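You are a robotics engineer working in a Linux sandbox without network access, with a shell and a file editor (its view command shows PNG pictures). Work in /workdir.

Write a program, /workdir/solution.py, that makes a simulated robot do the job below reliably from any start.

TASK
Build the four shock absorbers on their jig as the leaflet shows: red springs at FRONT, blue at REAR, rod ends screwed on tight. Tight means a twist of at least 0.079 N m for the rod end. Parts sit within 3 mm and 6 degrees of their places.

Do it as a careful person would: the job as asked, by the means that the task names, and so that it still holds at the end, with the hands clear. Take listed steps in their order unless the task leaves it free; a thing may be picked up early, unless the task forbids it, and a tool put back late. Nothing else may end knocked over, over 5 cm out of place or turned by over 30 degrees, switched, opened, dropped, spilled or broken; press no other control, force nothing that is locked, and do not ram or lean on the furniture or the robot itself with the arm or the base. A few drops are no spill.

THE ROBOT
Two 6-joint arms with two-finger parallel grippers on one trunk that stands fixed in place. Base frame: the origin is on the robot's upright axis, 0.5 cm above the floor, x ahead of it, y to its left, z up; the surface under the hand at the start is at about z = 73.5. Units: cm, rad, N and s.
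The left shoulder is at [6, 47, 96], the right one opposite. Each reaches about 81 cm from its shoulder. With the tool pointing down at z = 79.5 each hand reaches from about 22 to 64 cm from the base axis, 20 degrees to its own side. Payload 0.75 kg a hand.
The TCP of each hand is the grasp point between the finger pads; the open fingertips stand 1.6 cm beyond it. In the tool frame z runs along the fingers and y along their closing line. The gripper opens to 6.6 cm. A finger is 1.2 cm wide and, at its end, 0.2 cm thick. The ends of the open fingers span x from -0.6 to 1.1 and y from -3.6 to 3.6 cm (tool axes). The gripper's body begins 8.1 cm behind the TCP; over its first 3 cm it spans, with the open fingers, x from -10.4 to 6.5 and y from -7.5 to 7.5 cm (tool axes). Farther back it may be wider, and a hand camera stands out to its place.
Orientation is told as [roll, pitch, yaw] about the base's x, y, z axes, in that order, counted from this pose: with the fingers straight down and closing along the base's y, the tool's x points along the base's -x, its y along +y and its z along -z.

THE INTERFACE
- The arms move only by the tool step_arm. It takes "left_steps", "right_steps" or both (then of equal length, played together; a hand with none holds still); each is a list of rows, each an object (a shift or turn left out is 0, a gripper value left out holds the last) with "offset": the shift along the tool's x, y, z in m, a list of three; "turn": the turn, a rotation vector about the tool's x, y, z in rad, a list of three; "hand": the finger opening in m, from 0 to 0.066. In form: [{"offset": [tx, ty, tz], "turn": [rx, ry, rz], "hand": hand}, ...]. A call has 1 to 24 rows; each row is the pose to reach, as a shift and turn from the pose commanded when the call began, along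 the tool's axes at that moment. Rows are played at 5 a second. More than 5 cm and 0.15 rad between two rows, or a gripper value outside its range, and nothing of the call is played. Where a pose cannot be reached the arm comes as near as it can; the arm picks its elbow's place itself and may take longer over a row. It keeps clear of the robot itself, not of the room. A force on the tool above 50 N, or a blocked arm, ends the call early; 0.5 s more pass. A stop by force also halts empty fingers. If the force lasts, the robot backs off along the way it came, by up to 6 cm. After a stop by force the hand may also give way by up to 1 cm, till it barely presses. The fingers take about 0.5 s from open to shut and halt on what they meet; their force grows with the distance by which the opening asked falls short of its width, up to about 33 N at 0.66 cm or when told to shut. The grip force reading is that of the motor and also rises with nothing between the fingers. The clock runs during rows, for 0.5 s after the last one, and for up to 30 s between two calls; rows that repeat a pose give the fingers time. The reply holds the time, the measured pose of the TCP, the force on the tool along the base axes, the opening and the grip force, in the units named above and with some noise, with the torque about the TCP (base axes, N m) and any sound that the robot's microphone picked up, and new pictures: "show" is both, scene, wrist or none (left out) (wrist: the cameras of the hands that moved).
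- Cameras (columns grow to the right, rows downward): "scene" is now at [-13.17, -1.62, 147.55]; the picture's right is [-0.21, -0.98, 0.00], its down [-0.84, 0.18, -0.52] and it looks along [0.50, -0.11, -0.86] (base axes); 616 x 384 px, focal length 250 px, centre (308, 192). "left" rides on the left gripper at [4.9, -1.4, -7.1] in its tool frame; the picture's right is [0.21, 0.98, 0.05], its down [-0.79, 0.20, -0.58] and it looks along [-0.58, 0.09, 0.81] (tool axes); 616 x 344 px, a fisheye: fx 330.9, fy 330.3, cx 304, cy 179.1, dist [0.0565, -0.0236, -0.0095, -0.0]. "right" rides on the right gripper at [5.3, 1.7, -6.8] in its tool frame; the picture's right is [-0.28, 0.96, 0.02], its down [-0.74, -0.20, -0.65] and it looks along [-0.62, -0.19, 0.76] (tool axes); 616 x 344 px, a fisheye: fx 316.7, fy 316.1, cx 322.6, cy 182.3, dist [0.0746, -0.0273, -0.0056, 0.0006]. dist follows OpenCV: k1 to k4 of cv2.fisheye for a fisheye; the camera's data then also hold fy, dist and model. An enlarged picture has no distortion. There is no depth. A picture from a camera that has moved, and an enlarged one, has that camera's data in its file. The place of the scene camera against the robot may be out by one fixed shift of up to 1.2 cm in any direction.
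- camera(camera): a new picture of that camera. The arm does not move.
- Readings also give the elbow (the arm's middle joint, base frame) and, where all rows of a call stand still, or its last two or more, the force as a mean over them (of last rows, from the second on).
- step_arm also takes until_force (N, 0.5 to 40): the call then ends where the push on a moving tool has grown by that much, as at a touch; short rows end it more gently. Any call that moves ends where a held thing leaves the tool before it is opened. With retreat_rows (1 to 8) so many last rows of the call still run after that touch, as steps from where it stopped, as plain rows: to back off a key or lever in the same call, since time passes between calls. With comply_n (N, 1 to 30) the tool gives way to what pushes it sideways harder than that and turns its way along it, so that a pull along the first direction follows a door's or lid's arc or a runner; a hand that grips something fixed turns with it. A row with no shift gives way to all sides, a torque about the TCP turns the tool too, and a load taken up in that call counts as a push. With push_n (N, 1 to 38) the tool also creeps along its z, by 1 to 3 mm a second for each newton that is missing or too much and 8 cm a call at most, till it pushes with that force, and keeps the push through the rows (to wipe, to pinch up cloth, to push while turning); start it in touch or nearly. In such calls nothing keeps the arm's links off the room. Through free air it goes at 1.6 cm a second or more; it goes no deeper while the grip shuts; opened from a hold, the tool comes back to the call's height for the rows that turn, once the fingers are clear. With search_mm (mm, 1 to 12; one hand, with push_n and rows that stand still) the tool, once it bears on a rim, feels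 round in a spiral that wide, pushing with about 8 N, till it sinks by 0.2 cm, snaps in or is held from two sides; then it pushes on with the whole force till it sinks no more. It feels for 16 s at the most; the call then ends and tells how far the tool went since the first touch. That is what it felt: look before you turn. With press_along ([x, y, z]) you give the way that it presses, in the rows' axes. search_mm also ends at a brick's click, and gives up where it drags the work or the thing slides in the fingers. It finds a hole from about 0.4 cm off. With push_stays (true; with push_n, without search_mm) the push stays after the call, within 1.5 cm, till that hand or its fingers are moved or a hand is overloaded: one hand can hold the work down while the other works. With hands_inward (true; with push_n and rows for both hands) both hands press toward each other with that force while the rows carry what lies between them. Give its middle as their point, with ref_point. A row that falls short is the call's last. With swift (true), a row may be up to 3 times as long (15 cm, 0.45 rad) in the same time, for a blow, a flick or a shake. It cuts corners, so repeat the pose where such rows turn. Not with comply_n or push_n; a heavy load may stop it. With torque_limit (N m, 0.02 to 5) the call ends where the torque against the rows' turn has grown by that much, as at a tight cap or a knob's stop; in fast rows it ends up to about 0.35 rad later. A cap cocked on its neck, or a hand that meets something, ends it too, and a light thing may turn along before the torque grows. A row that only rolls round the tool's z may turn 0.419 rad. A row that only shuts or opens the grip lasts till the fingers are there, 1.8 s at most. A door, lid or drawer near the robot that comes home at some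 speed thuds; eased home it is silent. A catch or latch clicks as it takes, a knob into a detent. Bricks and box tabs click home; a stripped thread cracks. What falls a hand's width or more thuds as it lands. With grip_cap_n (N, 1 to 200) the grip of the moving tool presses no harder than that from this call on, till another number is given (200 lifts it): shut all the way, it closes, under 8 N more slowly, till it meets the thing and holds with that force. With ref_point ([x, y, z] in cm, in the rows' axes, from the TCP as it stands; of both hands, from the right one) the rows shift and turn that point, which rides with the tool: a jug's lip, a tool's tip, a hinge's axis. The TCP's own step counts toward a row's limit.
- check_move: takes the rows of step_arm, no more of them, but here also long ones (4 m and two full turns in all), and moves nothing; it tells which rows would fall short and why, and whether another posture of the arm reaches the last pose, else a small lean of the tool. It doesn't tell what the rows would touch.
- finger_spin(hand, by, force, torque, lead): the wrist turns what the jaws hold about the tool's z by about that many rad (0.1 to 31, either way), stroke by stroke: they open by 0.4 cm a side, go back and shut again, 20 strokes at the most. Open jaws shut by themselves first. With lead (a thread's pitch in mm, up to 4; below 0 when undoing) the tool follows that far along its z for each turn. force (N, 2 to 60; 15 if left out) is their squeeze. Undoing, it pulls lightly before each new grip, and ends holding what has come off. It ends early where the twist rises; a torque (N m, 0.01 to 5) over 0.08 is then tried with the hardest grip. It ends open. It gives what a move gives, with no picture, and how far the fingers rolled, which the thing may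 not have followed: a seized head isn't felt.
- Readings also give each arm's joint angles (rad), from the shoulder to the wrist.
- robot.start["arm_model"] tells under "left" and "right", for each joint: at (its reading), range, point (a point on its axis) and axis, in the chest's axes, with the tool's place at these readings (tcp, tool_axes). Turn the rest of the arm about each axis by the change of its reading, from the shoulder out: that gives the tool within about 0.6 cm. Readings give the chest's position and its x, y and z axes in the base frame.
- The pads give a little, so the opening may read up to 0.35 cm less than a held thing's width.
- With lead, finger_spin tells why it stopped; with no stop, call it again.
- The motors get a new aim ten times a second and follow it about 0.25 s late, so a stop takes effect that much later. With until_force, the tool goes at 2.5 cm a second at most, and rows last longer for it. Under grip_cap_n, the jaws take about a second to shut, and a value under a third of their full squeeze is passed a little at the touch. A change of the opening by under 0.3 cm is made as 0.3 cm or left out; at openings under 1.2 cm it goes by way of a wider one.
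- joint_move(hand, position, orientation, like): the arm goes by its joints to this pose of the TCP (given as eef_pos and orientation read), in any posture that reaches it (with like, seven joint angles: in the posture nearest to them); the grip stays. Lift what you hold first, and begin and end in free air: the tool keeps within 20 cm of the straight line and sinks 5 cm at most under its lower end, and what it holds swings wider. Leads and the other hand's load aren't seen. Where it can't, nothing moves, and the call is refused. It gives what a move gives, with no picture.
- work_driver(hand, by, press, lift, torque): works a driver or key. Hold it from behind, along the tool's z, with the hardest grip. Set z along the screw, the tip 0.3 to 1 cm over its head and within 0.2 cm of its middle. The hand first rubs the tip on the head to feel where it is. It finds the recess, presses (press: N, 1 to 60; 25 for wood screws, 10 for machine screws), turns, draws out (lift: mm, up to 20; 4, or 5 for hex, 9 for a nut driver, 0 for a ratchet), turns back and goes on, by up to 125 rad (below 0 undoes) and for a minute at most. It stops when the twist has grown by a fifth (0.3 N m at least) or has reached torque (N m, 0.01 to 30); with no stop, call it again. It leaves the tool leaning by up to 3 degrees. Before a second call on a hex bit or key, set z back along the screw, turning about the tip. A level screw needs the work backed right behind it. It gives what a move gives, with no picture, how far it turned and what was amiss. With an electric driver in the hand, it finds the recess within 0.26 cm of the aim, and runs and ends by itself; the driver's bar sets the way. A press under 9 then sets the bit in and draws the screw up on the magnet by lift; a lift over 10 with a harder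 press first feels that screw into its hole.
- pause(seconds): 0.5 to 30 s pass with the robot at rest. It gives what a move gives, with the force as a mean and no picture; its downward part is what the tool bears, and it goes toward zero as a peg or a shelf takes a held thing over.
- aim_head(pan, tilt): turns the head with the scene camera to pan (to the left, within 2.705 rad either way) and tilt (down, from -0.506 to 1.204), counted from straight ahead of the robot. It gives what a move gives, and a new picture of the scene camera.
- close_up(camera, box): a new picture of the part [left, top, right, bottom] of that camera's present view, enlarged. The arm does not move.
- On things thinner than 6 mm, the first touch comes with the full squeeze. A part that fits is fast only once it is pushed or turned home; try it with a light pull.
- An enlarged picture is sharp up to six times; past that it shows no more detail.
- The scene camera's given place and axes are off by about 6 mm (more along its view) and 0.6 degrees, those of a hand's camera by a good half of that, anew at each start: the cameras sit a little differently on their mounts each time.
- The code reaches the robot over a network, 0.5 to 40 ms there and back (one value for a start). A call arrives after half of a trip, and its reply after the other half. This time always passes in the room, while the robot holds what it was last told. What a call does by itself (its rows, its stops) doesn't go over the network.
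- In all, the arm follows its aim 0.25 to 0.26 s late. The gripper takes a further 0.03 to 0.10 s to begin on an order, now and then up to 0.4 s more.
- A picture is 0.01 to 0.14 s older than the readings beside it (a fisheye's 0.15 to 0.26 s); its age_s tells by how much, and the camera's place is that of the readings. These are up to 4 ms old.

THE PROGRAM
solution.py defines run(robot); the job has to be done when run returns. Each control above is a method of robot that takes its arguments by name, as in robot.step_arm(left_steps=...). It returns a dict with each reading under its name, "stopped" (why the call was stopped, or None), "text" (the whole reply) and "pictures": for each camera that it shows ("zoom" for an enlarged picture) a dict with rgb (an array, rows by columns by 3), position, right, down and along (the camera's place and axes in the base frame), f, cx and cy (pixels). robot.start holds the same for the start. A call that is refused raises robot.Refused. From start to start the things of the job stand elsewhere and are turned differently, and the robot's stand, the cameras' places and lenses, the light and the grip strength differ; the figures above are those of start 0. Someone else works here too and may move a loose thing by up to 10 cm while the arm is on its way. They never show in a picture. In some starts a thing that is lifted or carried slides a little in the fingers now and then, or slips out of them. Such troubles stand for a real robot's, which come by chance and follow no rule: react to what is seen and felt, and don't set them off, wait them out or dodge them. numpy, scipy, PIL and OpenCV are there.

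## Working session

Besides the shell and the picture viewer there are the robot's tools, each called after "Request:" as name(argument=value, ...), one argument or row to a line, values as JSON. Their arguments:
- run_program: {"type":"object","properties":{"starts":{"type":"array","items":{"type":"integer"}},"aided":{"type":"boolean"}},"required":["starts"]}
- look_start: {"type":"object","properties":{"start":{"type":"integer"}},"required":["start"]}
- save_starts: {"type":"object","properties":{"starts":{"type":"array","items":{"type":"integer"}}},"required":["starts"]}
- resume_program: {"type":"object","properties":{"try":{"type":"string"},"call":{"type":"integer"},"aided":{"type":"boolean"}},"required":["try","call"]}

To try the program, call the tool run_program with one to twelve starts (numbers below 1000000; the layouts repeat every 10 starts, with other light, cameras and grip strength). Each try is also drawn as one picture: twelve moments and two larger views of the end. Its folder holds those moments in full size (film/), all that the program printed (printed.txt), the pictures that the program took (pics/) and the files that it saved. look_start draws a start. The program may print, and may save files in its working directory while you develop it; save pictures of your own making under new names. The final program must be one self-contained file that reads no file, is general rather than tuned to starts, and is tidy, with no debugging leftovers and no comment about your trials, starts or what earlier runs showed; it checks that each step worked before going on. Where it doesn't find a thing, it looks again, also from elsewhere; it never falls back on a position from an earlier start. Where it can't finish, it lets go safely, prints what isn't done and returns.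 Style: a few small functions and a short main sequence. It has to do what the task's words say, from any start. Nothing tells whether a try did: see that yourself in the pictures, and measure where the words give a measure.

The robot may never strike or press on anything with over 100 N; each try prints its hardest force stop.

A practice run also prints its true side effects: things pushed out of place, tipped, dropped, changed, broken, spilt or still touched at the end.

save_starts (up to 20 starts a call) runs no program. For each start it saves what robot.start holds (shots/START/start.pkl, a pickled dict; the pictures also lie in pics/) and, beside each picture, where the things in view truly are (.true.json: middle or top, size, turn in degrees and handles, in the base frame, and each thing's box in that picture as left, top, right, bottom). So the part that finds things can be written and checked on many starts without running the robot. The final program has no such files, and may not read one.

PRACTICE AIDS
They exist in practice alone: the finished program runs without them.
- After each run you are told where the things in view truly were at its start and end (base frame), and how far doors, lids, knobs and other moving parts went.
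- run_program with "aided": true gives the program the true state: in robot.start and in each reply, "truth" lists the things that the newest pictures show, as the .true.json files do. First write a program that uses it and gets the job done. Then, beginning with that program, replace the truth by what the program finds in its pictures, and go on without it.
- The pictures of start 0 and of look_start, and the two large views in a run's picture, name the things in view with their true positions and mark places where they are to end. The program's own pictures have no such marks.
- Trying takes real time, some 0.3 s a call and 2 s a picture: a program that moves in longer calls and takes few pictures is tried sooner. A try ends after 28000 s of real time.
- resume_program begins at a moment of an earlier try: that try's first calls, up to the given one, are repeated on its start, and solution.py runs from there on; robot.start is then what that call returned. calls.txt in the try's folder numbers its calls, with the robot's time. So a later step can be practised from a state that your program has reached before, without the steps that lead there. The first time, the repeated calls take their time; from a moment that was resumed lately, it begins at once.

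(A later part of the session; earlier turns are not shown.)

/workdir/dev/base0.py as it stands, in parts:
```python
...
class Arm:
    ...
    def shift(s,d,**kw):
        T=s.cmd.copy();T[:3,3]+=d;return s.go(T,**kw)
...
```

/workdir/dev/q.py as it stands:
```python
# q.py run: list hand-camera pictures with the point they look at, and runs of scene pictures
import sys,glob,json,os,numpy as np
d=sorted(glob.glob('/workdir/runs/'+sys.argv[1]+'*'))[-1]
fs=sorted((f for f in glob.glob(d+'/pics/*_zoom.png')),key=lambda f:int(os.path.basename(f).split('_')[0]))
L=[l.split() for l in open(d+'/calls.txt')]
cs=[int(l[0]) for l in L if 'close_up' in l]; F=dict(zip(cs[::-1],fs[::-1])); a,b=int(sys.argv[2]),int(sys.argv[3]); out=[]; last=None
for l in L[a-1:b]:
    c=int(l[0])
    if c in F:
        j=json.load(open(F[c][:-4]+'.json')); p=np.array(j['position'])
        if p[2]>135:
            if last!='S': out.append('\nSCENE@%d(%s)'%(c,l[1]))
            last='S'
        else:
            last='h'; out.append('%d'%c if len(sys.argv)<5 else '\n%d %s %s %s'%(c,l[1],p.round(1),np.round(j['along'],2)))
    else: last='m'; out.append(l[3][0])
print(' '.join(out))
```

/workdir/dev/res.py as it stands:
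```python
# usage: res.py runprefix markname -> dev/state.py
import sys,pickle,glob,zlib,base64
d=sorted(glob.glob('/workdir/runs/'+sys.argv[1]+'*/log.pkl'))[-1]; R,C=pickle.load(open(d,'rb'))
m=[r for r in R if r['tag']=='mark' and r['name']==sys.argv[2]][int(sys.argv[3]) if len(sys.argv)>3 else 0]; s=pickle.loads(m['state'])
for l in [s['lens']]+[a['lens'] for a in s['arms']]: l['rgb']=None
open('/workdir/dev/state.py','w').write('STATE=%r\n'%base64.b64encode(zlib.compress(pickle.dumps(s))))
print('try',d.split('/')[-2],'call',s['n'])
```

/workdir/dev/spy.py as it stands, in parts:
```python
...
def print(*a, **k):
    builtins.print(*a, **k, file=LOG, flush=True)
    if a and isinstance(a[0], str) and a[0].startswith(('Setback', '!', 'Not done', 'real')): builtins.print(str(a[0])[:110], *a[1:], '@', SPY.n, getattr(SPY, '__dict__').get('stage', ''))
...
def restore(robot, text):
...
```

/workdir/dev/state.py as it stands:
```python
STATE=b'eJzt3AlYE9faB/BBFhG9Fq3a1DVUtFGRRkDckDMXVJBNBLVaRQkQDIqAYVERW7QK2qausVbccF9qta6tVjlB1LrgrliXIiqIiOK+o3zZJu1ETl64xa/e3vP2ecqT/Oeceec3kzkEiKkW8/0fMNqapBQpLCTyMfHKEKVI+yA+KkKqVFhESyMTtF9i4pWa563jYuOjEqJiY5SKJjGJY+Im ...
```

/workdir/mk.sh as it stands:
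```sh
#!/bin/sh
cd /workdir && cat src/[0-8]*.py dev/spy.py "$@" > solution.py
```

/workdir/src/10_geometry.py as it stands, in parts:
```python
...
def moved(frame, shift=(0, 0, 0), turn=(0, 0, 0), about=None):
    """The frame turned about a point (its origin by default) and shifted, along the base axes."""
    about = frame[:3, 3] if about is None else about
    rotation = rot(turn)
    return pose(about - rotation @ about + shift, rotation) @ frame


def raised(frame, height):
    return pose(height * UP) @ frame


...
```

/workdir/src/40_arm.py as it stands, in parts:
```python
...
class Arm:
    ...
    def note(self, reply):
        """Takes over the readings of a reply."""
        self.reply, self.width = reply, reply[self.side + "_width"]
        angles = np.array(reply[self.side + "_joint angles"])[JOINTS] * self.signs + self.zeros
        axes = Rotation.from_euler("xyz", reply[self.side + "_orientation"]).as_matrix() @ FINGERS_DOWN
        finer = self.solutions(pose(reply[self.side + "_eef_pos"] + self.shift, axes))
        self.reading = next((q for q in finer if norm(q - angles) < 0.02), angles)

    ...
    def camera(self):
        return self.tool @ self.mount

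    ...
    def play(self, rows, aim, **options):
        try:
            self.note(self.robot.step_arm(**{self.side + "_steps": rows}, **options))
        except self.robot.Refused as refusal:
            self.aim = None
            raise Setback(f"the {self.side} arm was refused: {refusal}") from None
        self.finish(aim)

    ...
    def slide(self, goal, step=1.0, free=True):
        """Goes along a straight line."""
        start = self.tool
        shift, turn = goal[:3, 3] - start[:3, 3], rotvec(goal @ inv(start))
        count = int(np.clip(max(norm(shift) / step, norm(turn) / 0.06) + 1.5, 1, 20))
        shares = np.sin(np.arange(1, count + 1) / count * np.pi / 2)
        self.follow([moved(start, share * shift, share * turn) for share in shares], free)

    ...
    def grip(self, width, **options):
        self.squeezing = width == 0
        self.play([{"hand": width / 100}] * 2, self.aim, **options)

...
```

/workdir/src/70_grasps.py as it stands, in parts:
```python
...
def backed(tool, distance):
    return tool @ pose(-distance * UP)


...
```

```bash
cd /workdir/runs && for r in 037 038 039; do echo "== $r"; sed -n '/^def main/,$p' ${r}_start41/solution.py | cut -c1-260 | head -24; head -c 1500 ${r}_start41/printed.txt; done; for r in 02 03 040 041 042 043 044 045 046 047 048 049 051 052 053 056; do echo $r seats $(cat $r*/log.txt 2>/dev/null| grep -c '^seat collar') pinch $(cat $r*/log.txt 2>/dev/null| grep -c '^  pinch') cover $(cat $r*/log.txt 2>/dev/null| grep -c '^  cover') miss $(cat $r*/log.txt 2>/dev/null| grep '^  pinch' | awk '$(NF-1)<0.15' | wc -l); done
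```

```text
== 037
def main(robot):
    b = restore(robot, STATE); arm = next(a for a in b.arms if a.load); other = b.other(arm)
    _, seat, slide = plan_fit(b, arm, 1)
    mouth = bring(b, arm, 1, seat)
    home = carrying(arm, raised(mouth, (SEAT_HEIGHTS[COLLAR] - MOUTH_HEIGHTS[COLLAR]) * b.scale))
    arm.load = None; b.stacks[1].append(seat); rng = np.random.default_rng(1); out = []
    for k in range(40):
        side = np.r_[rng.normal(0, .12, 2), 0] * (k > 0)
        arm.slide(moved(raised(home, .4), side), .5, free=False)
        at = (arm.tool - home)[:3, 3]
        arm.grip(opening(seat)); jump = (arm.tool - home)[:3, 3] - at
        snd = [l for l in arm.reply['text'].split('\n') if 'sound' in l or 'thud' in l or 'click' in l]
        v = other.look(b.stacks[1][0].middle, 6); d, share = v.find(b.stacks[1][0], 1, [arm.fingers, seat])
        print(k, at, jump, round(share, 2), snd); out.append(round(share, 1))
        if share < .4: break
        arm.settle(raised(home, -.05), .1, 2); arm.grip(0); arm.slide(raised(home, 1.5), .5, free=False)
    print('!', k, at, jump, snd)
! 11 [0.16 0.13 0.48] [0.02 0.05 0.01] [] @ 438 
real time 88 cpu 3 sim 464 @ 438 
== 038
Traceback (most recent call last):
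  File "solution.py", line 2, in <module>
    CALLS=[('step_arm', {'right_steps': [{'hand': np.float64(0.04105275665428329)}, {'hand': np.float64(0.04105275665428329)}]}), ('step_arm', {'right_steps': [{'offset': [-0.019387757041278063, -5.189755132832374e-05, -0.020006406123990104], 'turn': [-0.00412187850013419, -0.03390446283733961, 0.010123604049519104]}, {'offset': [-0.018933833467320513, -0.0007669479355458719, -0.03500710835410288], 'turn': [-0.004397048484019879, -0.033849483356444485, 0.010172315916250776]}, {'offset': [-0.018560008816124594, -0.001398875116720646, -0.04772147017196964], 'turn': [-0.004523503410441018, -0.03379322556013382, 0.01031164314643119]}, {'offset': [-0.01831644547935781, -0.0018332757720092019, -0.056215682984600904], 'turn': [-0.004558076931187942, -0.03375184205222017, 0.010451161705477028]}, {'offset': [-0.018232167818686376, -0.0019880217839609317, -0.05919822713342739], 'turn': [-0.004561231489053012, -0.03373672500341221, 0.010508636094456472]}, {'offset': [-0.018232167818686376, -0.0019880217839609317, == 039
381.0 [52.96, -2.87, 80.37]
382.1 [53.11, -2.81, 80.47] 4.06
383.8 [50.97, -3.45, 83.59] 4.06
383.8 [50.97, -3.45, 83.59] 4.06 [{'name': 'preload collar', 'centre': [64.7, 6.8, 75.3], 'yaw': 127.0, 'tilt': 0, 'foot_top_z': [74.8, 75.7]}, {'name': 'preload collar', 'centre': [66.4, -24.6, 75.3], 'yaw': 149.0, 'tilt': 0, 'foot_top_z': [74.8, 75.7]}, {'name': 'preload collar', 'centre': [53.4, -3.4, 78.3], 'yaw': 29.0, 'tilt': 0, 'foot_top_z': [77.9, 78.7]}, {'name': 'preload collar', 'centre': [34.3, -0.3, 75.3], 'yaw': -59.0, 'tilt': 0, 'foot_top_z': [74.8, 75.7]}]
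02 seats 8 pinch 0 cover 0 miss 0
03 seats 35 pinch 0 cover 0 miss 0
040 seats 16 pinch 0 cover 0 miss 0
041 seats 4 pinch 0 cover 0 miss 0
042 seats 0 pinch 0 cover 0 miss 0
043 seats 0 pinch 0 cover 0 miss 0
044 seats 0 pinch 0 cover 0 miss 0
045 seats 0 pinch 0 cover 0 miss 0
046 seats 0 pinch 0 cover 0 miss 0
047 seats 8 pinch 8 cover 0 miss 1
048 seats 10 pinch 7 cover 0 miss 1
049 seats 6 pinch 6 cover 0 miss 0
051 seats 54 pinch 25 cover 0 miss 0
052 seats 47 pinch 33 cover 0 miss 0
053 seats 19 pinch 4 cover 10 miss 0
056 seats 46 pinch 35 cover 9 miss 0
```

```bash
cd /workdir && python3 dev/res.py 056_start74 "ready collar 1" && cat > dev/x.py <<'EOF'
LIMIT=400; IDLE=100
def begin(robot):
    b = restore(robot, STATE)
    for a in b.arms: a.offsets[:] = 0; a.shift[:] = 0; a.note(robot.start); a.aim = None; a.load = None
    return b.arms
def truth(robot, tag, cam='right'):
    r = robot.camera(camera=cam)
    builtins.print(tag, [(t['name'][:3], t['centre'], t['tilt'], t['yaw']) for t in r['truth'] if abs(t['centre'][1] + 2.2) < 3 and abs(t['centre'][0] - 49.6) < 3])
def sound(a): return [l for l in a.reply['text'].split('\n') if not l.startswith(('clock', 'left_', 'right_', 'chest', 'head'))]
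EOF
cat > dev/m7.py <<'EOF'
def main(robot):
    L, R = begin(robot); t0 = R.tool
    L.grip(1.74); L.slide(backed(L.tool, 8)); truth(robot, 'start', 'left')
    def go(z): R.slide(raised(t0, z), .5, free=False); builtins.print(z, (R.tool - t0)[:3, 3], R.width, sound(R))
    go(-1.0); truth(robot, 'down', 'left')
    go(0.1); truth(robot, 'up', 'left'); truth(robot, 'up')
    go(-1.0); R.grip(4.4); builtins.print(sound(R)); truth(robot, 'open'); R.grip(0)
    go(0.1); truth(robot, 'up', 'left'); truth(robot, 'up')
EOF
./mk.sh dev/state.py dev/x.py dev/m7.py
```

```text
Traceback (most recent call last):
  File "/workdir/dev/res.py", line 3, in <module>
    d=sorted(glob.glob('/workdir/runs/'+sys.argv[1]+'*/log.pkl'))[-1]; R,C=pickle.load(open(d,'rb'))
      ~~~~~~~~~~~~~~~~~~~~~~~~~~~~~~~~~~~~~~~~~~~~~~~~~~~~~~~~~~~^^^^
IndexError: list index out of range
cat: dev/x.py: No such file or directory
```

Request:
resume_program(
  try="058_start84",
  call=419,
  aided=true,
)

```text
start 84: the program ran to its end; ended at 549 s after 0 calls; force stops 0; side effects: sk collar1 is still touched; sk damper3 is still touched; picture: runs/060_start84/film.png
truly, at the start (base frame, cm): damper middle [46.4, 26.2, 81.0], turned -148.0 degrees; preload collar middle [42.4, -47.5, 75.0], turned -163.0 degrees; red coil spring middle [60.0, -0.5, 77.7], turned 88.0 degrees; yellow spring cup middle [41.5, -10.1, 75.2], turned -71.0 degrees; damper middle [53.1, 24.4, 81.0], turned 30.0 degrees; preload collar middle [67.4, -32.4, 75.0], turned 88.0 degrees; red coil spring middle [67.6, 9.9, 77.7], turned -71.0 degrees; yellow spring cup middle [58.8, -9.1, 75.2], turned 66.0 degrees; damper middle [44.6, 19.6, 81.0], turned -49.0 degrees; preload collar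 middle [64.0, -23.0, 75.0], turned -86.0 degrees; blue coil spring middle [53.6, 33.4, 77.7], turned 132.0 degrees; yellow spring cup middle [52.9, -45.7, 75.2], turned 170.0 degrees; damper middle [51.3, 17.8, 81.0], turned -15.0 degrees; preload collar middle [31.0, -29.6, 75.0], turned 132.0 degrees; blue coil spring middle [59.6, 5.1, 77.7], turned -71.0 degrees; yellow spring cup middle [57.0, -34.8, 75.2], turned -15.0 degrees
truly, at the end (base frame, cm): damper middle [49.9, 5.4, 81.2], turned -93.0 degrees; preload collar middle [42.4, -47.5, 75.0], turned -163.0 degrees; red coil spring middle [34.0, 0.3, 77.7], turned 35.0 degrees; yellow spring cup middle [41.5, -10.1, 75.2], turned -71.0 degrees; damper middle [49.2, -17.1, 81.2], turned -92.0 degrees; preload collar middle [49.7, -2.0, 78.9], turned 146.0 degrees; yellow spring cup middle [30.0, -3.5, 75.2], turned 36.0 degrees; damper middle [49.4, -9.6, 81.2], turned -92.0 degrees; preload collar middle [64.0, -23.0, 75.0], turned -86.0 degrees; blue coil spring middle [53.6, 33.4, 77.7], turned 132.0 degrees; yellow spring cup middle [52.9, -45.7, 75.2], turned 170.0 degrees; damper middle [49.7, -1.9, 81.2], turned -92.0 degrees; preload collar middle [31.0, -29.6, 75.0], turned 132.0 degrees; blue coil spring middle [59.6, 5.1, 77.7], turned -71.0 degrees; yellow spring cup middle [57.0, -34.8, 75.2], turned -15.0 degrees; bleeding block middle [48.8, 22.0, 75.6], turned -105.0 degrees
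! Traceback (most recent call last):
  File "solution.py", line 2272, in run
    try: main(SPY)
         ~~~~^^^^^
  File "solution.py", line 2278, in main
    L, R = begin(robot); t0 = R.tool
           ^^^^^
NameError: name 'begin' is not defined
 @ 0 
real time 0 cpu 1 sim 0 @ 0
```

```bash
cd /workdir && ls runs/0[45]*/log.pkl | tr '\n' ' '; ls shots | tr '\n' ' '; cat > dev/x.py <<'EOF'
LIMIT=400; IDLE=100
def begin(robot):
    b = restore(robot, STATE)
    for a in b.arms: a.offsets[:] = 0; a.shift[:] = 0; a.note(robot.start); a.aim = None; a.load = None
    return b.arms
def truth(robot, tag, cam='right'):
    r = robot.camera(camera=cam)
    builtins.print(tag, [(t['name'][:3], t['centre'], t['tilt'], t['yaw']) for t in r['truth'] if abs(t['centre'][1] + 2.2) < 3 and abs(t['centre'][0] - 49.6) < 3])
def sound(a): return [l for l in a.reply['text'].split('\n') if not l.startswith(('clock', 'left_', 'right_', 'chest', 'head'))]
EOF
./mk.sh dev/state.py dev/x.py dev/m7.py
```

```text
runs/042_start41/log.pkl runs/042_start46/log.pkl runs/042_start48/log.pkl runs/042_start49/log.pkl runs/043_start41/log.pkl runs/043_start46/log.pkl runs/043_start48/log.pkl runs/043_start49/log.pkl runs/044_start41/log.pkl runs/044_start46/log.pkl runs/044_start48/log.pkl runs/044_start49/log.pkl runs/045_start41/log.pkl runs/045_start46/log.pkl runs/045_start48/log.pkl runs/045_start49/log.pkl runs/046_start41/log.pkl runs/046_start46/log.pkl runs/046_start48/log.pkl runs/046_start49/log.pkl runs/047_start10/log.pkl runs/047_start13/log.pkl runs/047_start15/log.pkl runs/047_start19/log.pkl runs/048_start10/log.pkl runs/048_start13/log.pkl runs/048_start15/log.pkl runs/049_start12/log.pkl runs/049_start16/log.pkl runs/049_start18/log.pkl runs/049_start19/log.pkl runs/050_start100/log.pkl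 runs/050_start101/log.pkl runs/050_start102/log.pkl runs/050_start103/log.pkl runs/050_start104/log.pkl runs/050_start105/log.pkl runs/050_start106/log.pkl runs/050_start107/log.pkl runs/050_start108/log.pkl runs/050_start109/log.pkl runs/050_start112/log.pkl runs/050_start117/log.pkl runs/053_start11/log.pkl runs/053_start12/log.pkl runs/053_start17/log.pkl runs/053_start47/log.pkl runs/053_start52/log.pkl runs/053_start57/log.pkl runs/053_start61/log.pkl runs/053_start67/log.pkl runs/055_start12/log.pkl 0 1 10 11 12 13 14 15 16 17 18 19 2 20 21 22 23 24 25 26 27 28 29 3 30 31 32 33 34 35 36 37 38 39 4 5 6 7 8 9 
```

Request:
resume_program(
  try="058_start84",
  call=419,
  aided=true,
)

```text
start 84: the program ran to its end; ended at 564 s after 17 calls; force stops 0; side effects: sk collar1 is still touched; sk damper3 is still touched; picture: runs/061_start84/film.png
truly, at the start (base frame, cm): damper middle [46.4, 26.2, 81.0], turned -148.0 degrees; preload collar middle [42.4, -47.5, 75.0], turned -163.0 degrees; red coil spring middle [60.0, -0.5, 77.7], turned 88.0 degrees; yellow spring cup middle [41.5, -10.1, 75.2], turned -71.0 degrees; damper middle [53.1, 24.4, 81.0], turned 30.0 degrees; preload collar middle [67.4, -32.4, 75.0], turned 88.0 degrees; red coil spring middle [67.6, 9.9, 77.7], turned -71.0 degrees; yellow spring cup middle [58.8, -9.1, 75.2], turned 66.0 degrees; damper middle [44.6, 19.6, 81.0], turned -49.0 degrees; preload collar middle [64.0, -23.0, 75.0], turned -86.0 degrees; blue coil spring middle [53.6, 33.4, 77.7], turned 132.0 degrees; yellow spring cup middle [52.9, -45.7, 75.2], turned 170.0 degrees; damper middle [51.3, 17.8, 81.0], turned -15.0 degrees; preload collar middle [31.0, -29.6, 75.0], turned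 132.0 degrees; blue coil spring middle [59.6, 5.1, 77.7], turned -71.0 degrees; yellow spring cup middle [57.0, -34.8, 75.2], turned -15.0 degrees
truly, at the end (base frame, cm): damper middle [49.9, 5.4, 81.2], turned -93.0 degrees; preload collar middle [42.4, -47.5, 75.0], turned -163.0 degrees; red coil spring middle [34.0, 0.3, 77.7], turned 35.0 degrees; yellow spring cup middle [41.5, -10.1, 75.2], turned -71.0 degrees; damper middle [49.2, -17.1, 81.2], turned -92.0 degrees; preload collar middle [47.5, -2.5, 79.8], turned -108.0 degrees; yellow spring cup middle [30.0, -3.5, 75.2], turned 36.0 degrees; damper middle [49.4, -9.6, 81.2], turned -92.0 degrees; preload collar middle [64.0, -23.0, 75.0], turned -86.0 degrees; blue coil spring middle [53.6, 33.4, 77.7], turned 132.0 degrees; yellow spring cup middle [52.9, -45.7, 75.2], turned 170.0 degrees; damper middle [47.0, -3.2, 82.1], turned -3.0 degrees; preload collar middle [31.0, -29.6, 75.0], turned 132.0 degrees; blue coil spring middle [59.6, 5.1, 77.7], turned -71.0 degrees; yellow spring cup middle [57.0, -34.8, 75.2], turned -15.0 degrees; rod end middle [41.2, -28.8, 76.9], turned -26.0 degrees
start [('pre', [49.7, -2.0, 78.9], 2, 146.0), ('dam', [49.7, -2.0, 81.2], 1, -92.0)]
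-1.0 [ 0.03 -0.03 -0.56] 2.94 ["right joints allow a turn about the tool's z of: [1.571, -4.538]"]
down [('pre', [49.7, -2.0, 78.4], 2, 146.0), ('dam', [49.8, -2.0, 81.2], 2, -92.0)]
0.1 [-0.04 -0.03 -0.02] 2.94 ["right joints allow a turn about the tool's z of: [1.571, -4.363]"]
up [('pre', [49.7, -2.0, 78.9], 2, 146.0), ('dam', [49.7, -2.0, 81.2], 1, -92.0)]
up [('pre', [49.7, -2.0, 78.9], 2, 146.0), ('dam', [49.7, -2.0, 81.2], 1, -92.0)]
-1.0 [ 0.11  0.02 -0.44] 2.94 ["right joints allow a turn about the tool's z of: [1.571, -4.538]"]
["right joints allow a turn about the tool's z of: [1.571, -4.363]"]
open [('pre', [47.8, -2.8, 79.5], 26, -111.0), ('dam', [47.3, -3.9, 82.0], 26, -7.0)]
0.1 [-0.08  0.09 -0.1 ] 2.55 ["right joints allow a turn about the tool's z of: [1.571, -4.363]"]
up [('pre', [47.5, -2.5, 79.8], 21, -108.0), ('dam', [46.9, -3.2, 82.1], 21, -3.0)]
up [('pre', [47.5, -2.5, 79.8], 21, -108.0), ('dam', [47.0, -3.2, 82.1], 21, -3.0)]
real time 21 cpu 1 sim 564 @ 166
```

```bash
cd /workdir && cat >> dev/x.py <<'EOF'
def now(a):
    T = {t['name'][:3]: t for t in a.reply['truth'] if abs(t['centre'][1] + 2.2) < 3 and abs(t['centre'][0] - 49.6) < 3}
    return np.array([[*T[k]['centre'], T[k]['tilt'], T[k]['yaw']] for k in ('pre', 'dam')]) if len(T) > 1 else np.zeros((2, 5))
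def trials(robot, n, depth, release, seed=0, side=0.0):
    L, R = begin(robot); t0 = R.tool; rng = np.random.default_rng(seed)
    L.grip(1.74); L.slide(backed(L.tool, 8)); robot.camera(camera='right')
    for k in range(n):
        R.slide(moved(t0, (*rng.normal(0, side, 2), depth)), .5, free=False); a = now(R); p = R.tool
        release(R); b = now(R)
        builtins.print('%d z%.1f t%d,%d>%.1f y%d,%d h%.1f|' % (k, a[0, 2], a[0, 3], a[1, 3], b[0, 2], *(b - a)[:, 4], norm((R.tool - p)[:3, 3])), end=' ')
        if abs(b[1, 2] - 81.2) > .15 or b[1, 3] > 6: return builtins.print('JUMP', a, b)
        R.slide(raised(t0, -.6), .5, free=False); R.grip(0, grip_cap_n=200); R.slide(raised(t0, max(depth, -.3) + .4), .7, free=False)
EOF
cat > dev/m7.py <<'EOF'
def main(robot):
    trials(robot, 14, -1.0, lambda R: R.grip(4.4))
EOF
./mk.sh dev/state.py dev/x.py dev/m7.py
```

```text
(no output)
```

Request:
resume_program(
  try="058_start84",
  call=419,
  aided=true,
)

```text
start 84: the program ran to its end; ended at 558 s after 7 calls; force stops 0; side effects: the hand isn't clear of sk damper2; picture: runs/062_start84/film.png
truly, at the start (base frame, cm): damper middle [46.4, 26.2, 81.0], turned -148.0 degrees; preload collar middle [42.4, -47.5, 75.0], turned -163.0 degrees; red coil spring middle [60.0, -0.5, 77.7], turned 88.0 degrees; yellow spring cup middle [41.5, -10.1, 75.2], turned -71.0 degrees; damper middle [53.1, 24.4, 81.0], turned 30.0 degrees; preload collar middle [67.4, -32.4, 75.0], turned 88.0 degrees; red coil spring middle [67.6, 9.9, 77.7], turned -71.0 degrees; yellow spring cup middle [58.8, -9.1, 75.2], turned 66.0 degrees; damper middle [44.6, 19.6, 81.0], turned -49.0 degrees; preload collar middle [64.0, -23.0, 75.0], turned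 -86.0 degrees; blue coil spring middle [53.6, 33.4, 77.7], turned 132.0 degrees; yellow spring cup middle [52.9, -45.7, 75.2], turned 170.0 degrees; damper middle [51.3, 17.8, 81.0], turned -15.0 degrees; preload collar middle [31.0, -29.6, 75.0], turned 132.0 degrees; blue coil spring middle [59.6, 5.1, 77.7], turned -71.0 degrees; yellow spring cup middle [57.0, -34.8, 75.2], turned -15.0 degrees
truly, at the end (base frame, cm): damper middle [49.9, 5.4, 81.2], turned -93.0 degrees; preload collar middle [42.4, -47.5, 75.0], turned -163.0 degrees; red coil spring middle [34.0, 0.3, 77.7], turned 35.0 degrees; yellow spring cup middle [41.5, -10.1, 75.2], turned -71.0 degrees; damper middle [49.2, -17.1, 81.2], turned -92.0 degrees; preload collar middle [60.4, 0.1, 76.1], turned 15.0 degrees; yellow spring cup middle [30.0, -3.5, 75.2], turned 36.0 degrees; damper middle [49.4, -9.6, 81.2], turned -92.0 degrees; preload collar middle [64.0, -23.0, 75.0], turned -86.0 degrees; blue coil spring middle [53.6, 33.4, 77.7], turned 132.0 degrees; yellow spring cup middle [52.9, -45.7, 75.2], turned 170.0 degrees; damper middle [58.8, 2.4, 75.8], turned 66.0 degrees; preload collar middle [31.0, -29.6, 75.0], turned 132.0 degrees; blue coil spring middle [59.8, 5.2, 77.7], turned -71.0 degrees; yellow spring cup middle [57.0, -34.8, 75.2], turned -15.0 degrees; bleeding block middle [48.8, 22.0, 75.6], turned -105.0 degrees
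0 z78.4 t2,2>0.0 y-146,92 h0.0| JUMP [[ 49.7  -2.   78.4   2.  146. ]
 [ 49.8  -2.   81.2   2.  -92. ]] [[0. 0. 0. 0. 0.]
 [0. 0. 0. 0. 0.]]
real time 10 cpu 1 sim 558 @ 156
```

```bash
cd /workdir && cat > dev/m7.py <<'EOF'
def slow(R):
    for cap in (15, 6, 2, 1): R.grip(0, grip_cap_n=cap); builtins.print(cap, R.width, now(R).ravel())
    for w in (3.3, 3.7, 4.4): R.grip(w); builtins.print(w, R.width, now(R).ravel(), sound(R)[1:])
def main(robot):
    trials(robot, 1, -1.0, slow)
EOF
./mk.sh dev/state.py dev/x.py dev/m7.py
```

```text
(no output)
```

Request:
resume_program(
  try="058_start84",
  call=419,
  aided=true,
)

```text
start 84: the program ran to its end; ended at 568 s after 16 calls; force stops 0; side effects: sk collar1 is still touched; picture: runs/063_start84/film.png
truly, at the start (base frame, cm): damper middle [46.4, 26.2, 81.0], turned -148.0 degrees; preload collar middle [42.4, -47.5, 75.0], turned -163.0 degrees; red coil spring middle [60.0, -0.5, 77.7], turned 88.0 degrees; yellow spring cup middle [41.5, -10.1, 75.2], turned -71.0 degrees; damper middle [53.1, 24.4, 81.0], turned 30.0 degrees; preload collar middle [67.4, -32.4, 75.0], turned 88.0 degrees; red coil spring middle [67.6, 9.9, 77.7], turned -71.0 degrees; yellow spring cup middle [58.8, -9.1, 75.2], turned 66.0 degrees; damper middle [44.6, 19.6, 81.0], turned -49.0 degrees; preload collar middle [64.0, -23.0, 75.0], turned -86.0 degrees; blue coil spring middle [53.6, 33.4, 77.7], turned 132.0 degrees; yellow spring cup middle [52.9, -45.7, 75.2], turned 170.0 degrees; damper middle [51.3, 17.8, 81.0], turned -15.0 degrees; preload collar middle [31.0, -29.6, 75.0], turned 132.0 degrees; blue coil spring middle [59.6, 5.1, 77.7], turned -71.0 degrees; yellow spring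 cup middle [57.0, -34.8, 75.2], turned -15.0 degrees
truly, at the end (base frame, cm): damper middle [49.9, 5.4, 81.2], turned -93.0 degrees; preload collar middle [42.4, -47.5, 75.0], turned -163.0 degrees; red coil spring middle [34.0, 0.3, 77.7], turned 35.0 degrees; yellow spring cup middle [41.5, -10.1, 75.2], turned -71.0 degrees; damper middle [49.2, -17.1, 81.2], turned -92.0 degrees; preload collar middle [49.6, -2.1, 79.0], turned 148.0 degrees; yellow spring cup middle [30.0, -3.5, 75.2], turned 36.0 degrees; damper middle [49.4, -9.6, 81.2], turned -92.0 degrees; preload collar middle [64.0, -23.0, 75.0], turned -86.0 degrees; blue coil spring middle [53.6, 33.4, 77.7], turned 132.0 degrees; yellow spring cup middle [52.9, -45.7, 75.2], turned 170.0 degrees; damper middle [49.6, -2.1, 81.2], turned -92.0 degrees; preload collar middle [31.0, -29.6, 75.0], turned 132.0 degrees; blue coil spring middle [59.6, 5.1, 77.7], turned -71.0 degrees; yellow spring cup middle [57.0, -34.8, 75.2], turned -15.0 degrees; bleeding block middle [48.8, 22.0, 75.6], turned -105.0 degrees
15 2.97 [ 49.8  -2.   78.4   2.  146.   49.8  -2.   81.2   2.  -92. ]
6 2.97 [ 49.8  -2.   78.4   3.  147.   49.9  -2.   81.3   3.  -92. ]
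2 3.0 [ 49.8  -2.   78.4   3.  149.   49.9  -2.   81.3   3.  -92. ]
1 3.0 [ 49.8  -2.   78.4   3.  149.   49.9  -2.   81.3   3.  -92. ]
3.3 3.3 [ 49.6  -2.1  78.3   0.  148.   49.7  -2.1  81.2   0.  -92. ] []
3.7 3.7 [ 49.6  -2.1  78.3   0.  148.   49.7  -2.1  81.2   0.  -92. ] []
4.4 4.4 [ 49.6  -2.1  78.3   0.  148.   49.7  -2.1  81.2   0.  -92. ] []
0 z78.4 t2,2>78.3 y2,0 h0.2| real time 16 cpu 0 sim 568 @ 165
```

```bash
cd /workdir && cat > dev/m7.py <<'EOF'
K = iter([0]*4 + [1]*4 + [2]*4 + [3]*10)
def slow(R):
    k = next(K)
    if k in (0, 2): R.grip(0, grip_cap_n=2)
    if k in (0, 1): R.grip(3.35)
    R.grip(4.4)
def main(robot):
    trials(robot, 22, -1.0, slow)
EOF
./mk.sh dev/state.py dev/x.py dev/m7.py
```

```text
(no output)
```

Request:
resume_program(
  try="058_start84",
  call=419,
  aided=true,
)

```text
start 84: the program ran to its end; ended at 665 s after 88 calls; force stops 0; side effects: sk damper3 is still touched; picture: runs/064_start84/film.png
truly, at the start (base frame, cm): damper middle [46.4, 26.2, 81.0], turned -148.0 degrees; preload collar middle [42.4, -47.5, 75.0], turned -163.0 degrees; red coil spring middle [60.0, -0.5, 77.7], turned 88.0 degrees; yellow spring cup middle [41.5, -10.1, 75.2], turned -71.0 degrees; damper middle [53.1, 24.4, 81.0], turned 30.0 degrees; preload collar middle [67.4, -32.4, 75.0], turned 88.0 degrees; red coil spring middle [67.6, 9.9, 77.7], turned -71.0 degrees; yellow spring cup middle [58.8, -9.1, 75.2], turned 66.0 degrees; damper middle [44.6, 19.6, 81.0], turned -49.0 degrees; preload collar middle [64.0, -23.0, 75.0], turned -86.0 degrees; blue coil spring middle [53.6, 33.4, 77.7], turned 132.0 degrees; yellow spring cup middle [52.9, -45.7, 75.2], turned 170.0 degrees; damper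 middle [51.3, 17.8, 81.0], turned -15.0 degrees; preload collar middle [31.0, -29.6, 75.0], turned 132.0 degrees; blue coil spring middle [59.6, 5.1, 77.7], turned -71.0 degrees; yellow spring cup middle [57.0, -34.8, 75.2], turned -15.0 degrees
truly, at the end (base frame, cm): damper middle [49.9, 5.4, 81.2], turned -93.0 degrees; preload collar middle [42.4, -47.5, 75.0], turned -163.0 degrees; red coil spring middle [34.0, 0.3, 77.7], turned 35.0 degrees; yellow spring cup middle [41.5, -10.1, 75.2], turned -71.0 degrees; damper middle [49.2, -17.1, 81.2], turned -92.0 degrees; preload collar middle [48.7, -2.9, 79.0], turned -127.0 degrees; yellow spring cup middle [30.0, -3.5, 75.2], turned 36.0 degrees; damper middle [49.4, -9.6, 81.2], turned -92.0 degrees; preload collar middle [64.0, -23.0, 75.0], turned -86.0 degrees; blue coil spring middle [53.6, 33.4, 77.7], turned 132.0 degrees; yellow spring cup middle [52.9, -45.7, 75.2], turned 170.0 degrees; damper middle [47.9, -3.9, 81.6], turned -84.0 degrees; preload collar middle [31.0, -29.6, 75.0], turned 132.0 degrees; blue coil spring middle [59.6, 5.1, 77.7], turned -71.0 degrees; yellow spring cup middle [57.0, -34.8, 75.2], turned -15.0 degrees; bleeding block middle [48.8, 22.0, 75.6], turned -105.0 degrees
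0 z78.4 t2,2>78.3 y2,0 h0.1| 1 z78.4 t2,0>78.3 y25,0 h0.1| 2 z78.4 t0,0>78.3 y0,0 h0.1| 3 z78.4 t0,2>78.3 y4,0 h0.1| 4 z78.4 t0,0>78.3 y0,0 h0.0| 5 z78.4 t2,2>78.3 y-1,0 h0.1| 6 z78.4 t0,0>78.3 y0,0 h0.1| 7 z78.4 t4,2>78.3 y0,0 h0.1| 8 z78.4 t0,0>78.3 y0,0 h0.1| 9 z78.4 t3,3>78.3 y1,0 h0.2| 10 z78.4 t1,0>78.3 y0,0 h0.1| 11 z78.4 t0,0>78.3 y0,0 h0.1| 12 z78.4 t0,0>78.3 y0,0 h0.0| 13 z78.4 t1,1>79.0 y53,7 h0.1| JUMP [[  49.7   -2.    78.4    1.  -180. ]
 [  49.7   -2.    81.2    1.   -92. ]] [[  48.7   -2.9   79.    29.  -127. ]
 [  47.9   -3.9   81.6   29.   -85. ]]
real time 100 cpu 1 sim 665 @ 237
```

```bash
cd /workdir && cat > dev/m7.py <<'EOF'
LIMIT=520
def gentle(R):
    R.grip(0, grip_cap_n=2); R.play([{"hand": (R.width + .35) / 100}] * 2 + [{"hand": .044}] * 2, R.aim)
def main(robot):
    L, R = begin(robot); t0 = R.tool; rng = np.random.default_rng(0)
    L.grip(1.74); L.slide(backed(L.tool, 8)); robot.camera(camera='right')
    for k, mode in enumerate('h' * 40 + 'u' * 20 + 'f' * 10):
        R.slide(moved(t0, (*rng.normal(0, .12, 2), 0 if mode == 'u' else -.9)), .5, free=False); a = now(R)
        R.grip(4.4) if mode == 'f' else gentle(R); b = now(R)
        builtins.print('%s%d:%d' % (mode, 10 * (a[0, 2] - 78.25), (b - a)[0, 4]), end=' ')
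        if abs(b[1, 2] - 81.2) > .15 or b[1, 3] > 6: return builtins.print('JUMP', k, a, b)
        if mode == 'u' or k % 4 == 3: R.slide(raised(t0, -.6 if mode == 'u' else -.45), .5, free=False)
        R.grip(0, grip_cap_n=200)
EOF
./mk.sh dev/state.py dev/x.py dev/m7.py; cd dev; python3 q.py 058_start88 700 1096 | cut -c1-1500
```

```text
s s s 703 s j j j p 709 s 711 s s s 715 j j j j j j p 723 s s s s s s s 731 j j j j j p 738 s 740 s s s 744 j j s j j p 751 s 753 754 s s s s 759 760 s 762 763 s s s 767 j j j j 
SCENE@772(1011.0) j j p 786 s 788 s s s 792 j j j j p 798 s 800 801 s 803 804 s 806 807 s s s 811 j j j p 816 s 818 s s s 822 j j j j p 828 s 830 831 s 833 834 s s s 838 839 p p s j j p 846 j j j j j j p p j j j j j j p 862 p p p p j j j j j j p p j j j j j j p 882 p p j j j j j j p p p p j j j j j j p 902 j j j j j j p p j j j j j j p 918 j j j j j j p p j j j j j j p 934 p p p p j j j j j j p p j j j j j j p 954 p p j j j j j j p p p p j j j p 971 s 973 974 s s s 978 979 p p j j j j p 987 p p p p p p p p p p p j j p p p p p p p p p p p p p p p p p p p p p p p p p p p p p p p p p p p p p p p p p p p p p p p p p p p p p p p p p p p p p p p p p p p p p p p p p p p p p p p p p p p p p p p
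```

Request:
resume_program(
  try="058_start84",
  call=419,
  aided=true,
)

```text
start 84: the program ran to its end; ended at 671 s after 88 calls; force stops 0; side effects: sk damper3 is still touched; picture: runs/065_start84/film.png
truly, at the start (base frame, cm): damper middle [46.4, 26.2, 81.0], turned -148.0 degrees; preload collar middle [42.4, -47.5, 75.0], turned -163.0 degrees; red coil spring middle [60.0, -0.5, 77.7], turned 88.0 degrees; yellow spring cup middle [41.5, -10.1, 75.2], turned -71.0 degrees; damper middle [53.1, 24.4, 81.0], turned 30.0 degrees; preload collar middle [67.4, -32.4, 75.0], turned 88.0 degrees; red coil spring middle [67.6, 9.9, 77.7], turned -71.0 degrees; yellow spring cup middle [58.8, -9.1, 75.2], turned 66.0 degrees; damper middle [44.6, 19.6, 81.0], turned -49.0 degrees; preload collar middle [64.0, -23.0, 75.0], turned -86.0 degrees; blue coil spring middle [53.6, 33.4, 77.7], turned 132.0 degrees; yellow spring cup middle [52.9, -45.7, 75.2], turned 170.0 degrees; damper middle [51.3, 17.8, 81.0], turned -15.0 degrees; preload collar middle [31.0, -29.6, 75.0], turned 132.0 degrees; blue coil spring middle [59.6, 5.1, 77.7], turned -71.0 degrees; yellow spring cup middle [57.0, -34.8, 75.2], turned -15.0 degrees
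truly, at the end (base frame, cm): damper middle [49.9, 5.4, 81.2], turned -93.0 degrees; preload collar middle [42.4, -47.5, 75.0], turned -163.0 degrees; red coil spring middle [34.0, 0.3, 77.7], turned 35.0 degrees; yellow spring cup middle [41.5, -10.1, 75.2], turned -71.0 degrees; damper middle [49.2, -17.1, 81.2], turned -92.0 degrees; preload collar middle [48.5, -2.5, 79.4], turned -128.0 degrees; yellow spring cup middle [30.0, -3.5, 75.2], turned 36.0 degrees; damper middle [49.4, -9.6, 81.2], turned -92.0 degrees; preload collar middle [64.0, -23.0, 75.0], turned -86.0 degrees; blue coil spring middle [53.6, 33.4, 77.7], turned 132.0 degrees; yellow spring cup middle [52.9, -45.7, 75.2], turned 170.0 degrees; damper middle [47.8, -3.6, 81.9], turned -37.0 degrees; preload collar middle [31.0, -29.6, 75.0], turned 132.0 degrees; blue coil spring middle [59.6, 5.1, 77.7], turned -71.0 degrees; yellow spring cup middle [57.0, -34.8, 75.2], turned -15.0 degrees; bleeding block middle [48.8, 22.0, 75.6], turned -105.0 degrees
h1:1 h1:1 h1:0 h1:13 h1:0 h1:6 h1:1 h1:0 h1:-345 h1:350 h0:1 h1:0 h1:1 h1:-1 h1:-1 h1:0 h1:0 h1:0 h1:-1 h1:-307 JUMP 19 [[ 49.6  -2.   78.4   1.  179. ]
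 [ 49.6  -2.   81.2   1.  -92. ]] [[  48.5   -2.5   79.4   29.  -128. ]
 [  47.8   -3.6   81.9   29.   -37. ]]
real time 116 cpu 1 sim 671 @ 237
```

View /workdir/runs/058_start88/film.png

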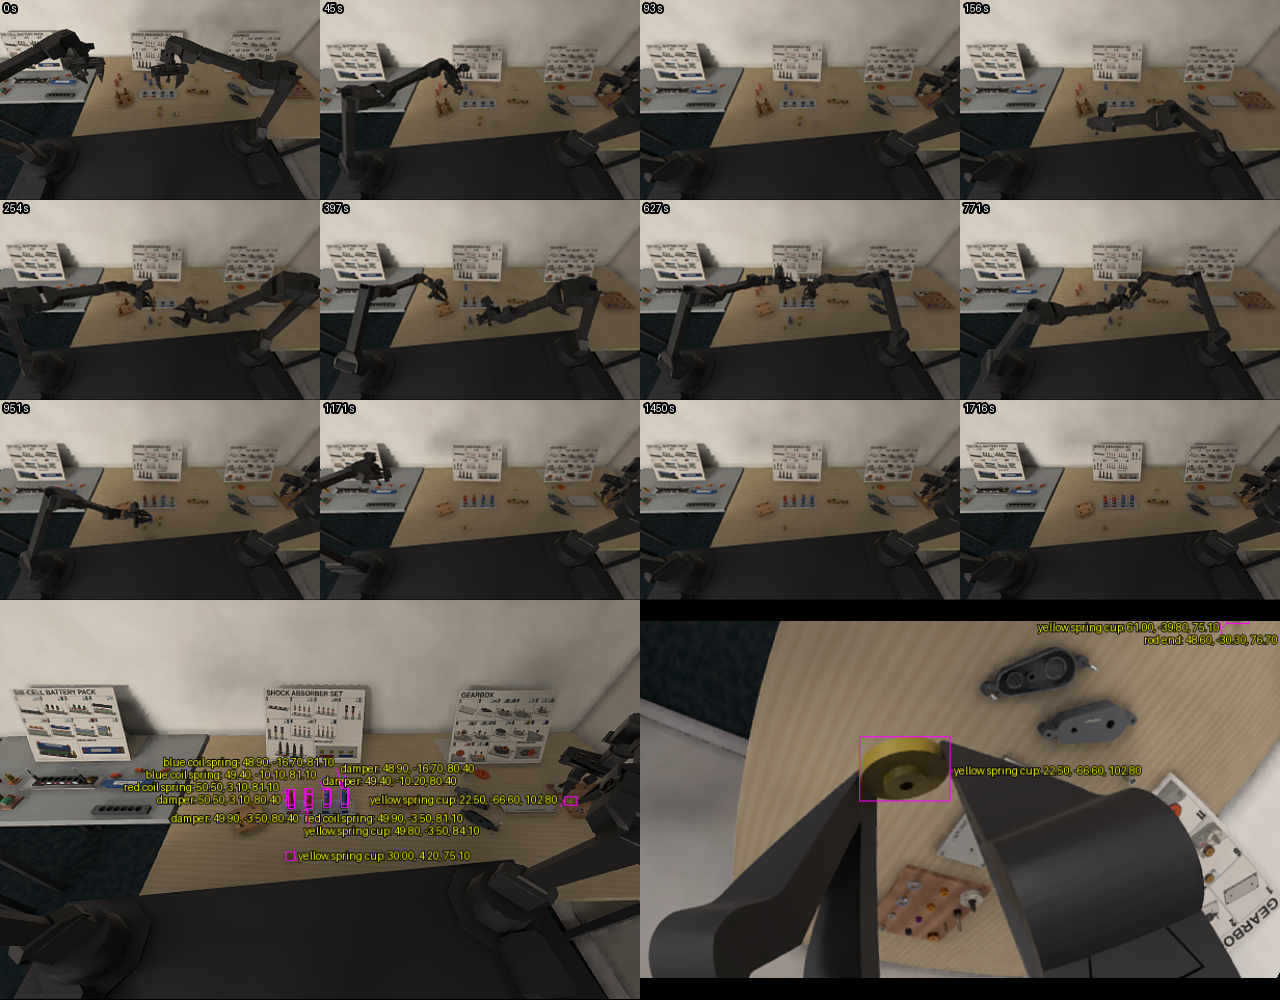

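```bash
cd /workdir && cat > dev/m7.py <<'EOF'
def slow(R):
    for w in (2.65, 2.96, 3.27, 3.6, 4.4): R.grip(w); builtins.print(w, R.width, R.reply['right_grip_force'], now(R).ravel(), sound(R)[1:])
def main(robot):
    trials(robot, 1, -1.0, slow)
EOF
./mk.sh dev/state.py dev/x.py dev/m7.py
```

```text
(no output)
```

Request:
resume_program(
  try="058_start84",
  call=419,
  aided=true,
)

```text
start 84: the program ran to its end; ended at 567 s after 14 calls; force stops 0; side effects: sk collar1 is still touched; picture: runs/066_start84/film.png
truly, at the start (base frame, cm): damper middle [46.4, 26.2, 81.0], turned -148.0 degrees; preload collar middle [42.4, -47.5, 75.0], turned -163.0 degrees; red coil spring middle [60.0, -0.5, 77.7], turned 88.0 degrees; yellow spring cup middle [41.5, -10.1, 75.2], turned -71.0 degrees; damper middle [53.1, 24.4, 81.0], turned 30.0 degrees; preload collar middle [67.4, -32.4, 75.0], turned 88.0 degrees; red coil spring middle [67.6, 9.9, 77.7], turned -71.0 degrees; yellow spring cup middle [58.8, -9.1, 75.2], turned 66.0 degrees; damper middle [44.6, 19.6, 81.0], turned -49.0 degrees; preload collar middle [64.0, -23.0, 75.0], turned -86.0 degrees; blue coil spring middle [53.6, 33.4, 77.7], turned 132.0 degrees; yellow spring cup middle [52.9, -45.7, 75.2], turned 170.0 degrees; damper middle [51.3, 17.8, 81.0], turned -15.0 degrees; preload collar middle [31.0, -29.6, 75.0], turned 132.0 degrees; blue coil spring middle [59.6, 5.1, 77.7], turned -71.0 degrees; yellow spring cup middle [57.0, -34.8, 75.2], turned -15.0 degrees
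truly, at the end (base frame, cm): damper middle [49.9, 5.4, 81.2], turned -93.0 degrees; preload collar middle [42.4, -47.5, 75.0], turned -163.0 degrees; red coil spring middle [34.0, 0.3, 77.7], turned 35.0 degrees; yellow spring cup middle [41.5, -10.1, 75.2], turned -71.0 degrees; damper middle [49.2, -17.1, 81.2], turned -92.0 degrees; preload collar middle [49.6, -2.0, 79.0], turned 146.0 degrees; yellow spring cup middle [30.0, -3.5, 75.2], turned 36.0 degrees; damper middle [49.4, -9.6, 81.2], turned -92.0 degrees; preload collar middle [64.0, -23.0, 75.0], turned -86.0 degrees; blue coil spring middle [53.6, 33.4, 77.7], turned 132.0 degrees; yellow spring cup middle [52.9, -45.7, 75.2], turned 170.0 degrees; damper middle [49.6, -2.1, 81.2], turned -92.0 degrees; preload collar middle [31.0, -29.6, 75.0], turned 132.0 degrees; blue coil spring middle [59.6, 5.1, 77.7], turned -71.0 degrees; yellow spring cup middle [57.0, -34.8, 75.2], turned -15.0 degrees; bleeding block middle [48.8, 22.0, 75.6], turned -105.0 degrees
2.65 2.97 14.3 [ 49.8  -2.   78.4   2.  146.   49.8  -2.   81.2   2.  -92. ] []
2.96 2.94 31.7 [ 49.7  -2.1  78.4   0.  146.   49.6  -2.1  81.2   0.  -92. ] []
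3.27 3.22 0.0 [ 49.6  -2.1  78.3   0.  146.   49.6  -2.1  81.2   0.  -92. ] []
3.6 3.64 0.0 [ 49.6  -2.1  78.3   0.  146.   49.6  -2.1  81.2   0.  -92. ] []
4.4 4.42 0.0 [ 49.6  -2.1  78.3   0.  146.   49.6  -2.1  81.2   0.  -92. ] []
0 z78.4 t2,2>78.3 y0,0 h0.0| real time 17 cpu 1 sim 567 @ 163
```

```bash
cd /workdir && cat > dev/m7.py <<'EOF'
def main(robot):
    L, R = begin(robot); robot.camera(camera='right'); L.grip(1.74); builtins.print(now(L).ravel()); R.grip(4.4); builtins.print(now(R).ravel(), sound(R)[1:])
EOF
./mk.sh dev/state.py dev/x.py dev/m7.py
```

```text
(no output)
```

Request:
resume_program(
  try="058_start84",
  call=419,
  aided=true,
)

```text
start 84: the program ran to its end; ended at 552 s after 3 calls; force stops 0; side effects: the hand isn't clear of sk damper0; picture: runs/067_start84/film.png
truly, at the start (base frame, cm): damper middle [46.4, 26.2, 81.0], turned -148.0 degrees; preload collar middle [42.4, -47.5, 75.0], turned -163.0 degrees; red coil spring middle [60.0, -0.5, 77.7], turned 88.0 degrees; yellow spring cup middle [41.5, -10.1, 75.2], turned -71.0 degrees; damper middle [53.1, 24.4, 81.0], turned 30.0 degrees; preload collar middle [67.4, -32.4, 75.0], turned 88.0 degrees; red coil spring middle [67.6, 9.9, 77.7], turned -71.0 degrees; yellow spring cup middle [58.8, -9.1, 75.2], turned 66.0 degrees; damper middle [44.6, 19.6, 81.0], turned -49.0 degrees; preload collar middle [64.0, -23.0, 75.0], turned -86.0 degrees; blue coil spring middle [53.6, 33.4, 77.7], turned 132.0 degrees; yellow spring cup middle [52.9, -45.7, 75.2], turned 170.0 degrees; damper middle [51.3, 17.8, 81.0], turned -15.0 degrees; preload collar middle [31.0, -29.6, 75.0], turned 132.0 degrees; blue coil spring middle [59.6, 5.1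, 77.7], turned -71.0 degrees; yellow spring cup middle [57.0, -34.8, 75.2], turned -15.0 degrees
truly, at the end (base frame, cm): damper middle [49.9, 5.4, 81.2], turned -93.0 degrees; preload collar middle [42.4, -47.5, 75.0], turned -163.0 degrees; red coil spring middle [34.0, 0.3, 77.7], turned 35.0 degrees; yellow spring cup middle [41.5, -10.1, 75.2], turned -71.0 degrees; damper middle [49.2, -17.1, 81.2], turned -92.0 degrees; preload collar middle [49.6, -2.2, 78.3], turned 146.0 degrees; yellow spring cup middle [30.0, -3.5, 75.2], turned 36.0 degrees; damper middle [49.4, -9.6, 81.2], turned -92.0 degrees; preload collar middle [64.0, -23.0, 75.0], turned -86.0 degrees; blue coil spring middle [53.6, 33.4, 77.7], turned 132.0 degrees; yellow spring cup middle [52.9, -45.7, 75.2], turned 170.0 degrees; damper middle [49.6, -2.1, 81.2], turned -92.0 degrees; preload collar middle [31.0, -29.6, 75.0], turned 132.0 degrees; blue coil spring middle [59.6, 5.1, 77.7], turned -71.0 degrees; yellow spring cup middle [57.0, -34.8, 75.2], turned -15.0 degrees; bleeding block middle [48.8, 22.0, 75.6], turned -105.0 degrees
[ 49.7  -2.   78.9   2.  146.   49.7  -2.   81.2   2.  -92. ]
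[ 49.6  -2.2  78.3   0.  146.   49.6  -2.1  81.2   0.  -92. ] []
real time 3 cpu 0 sim 552 @ 152
```

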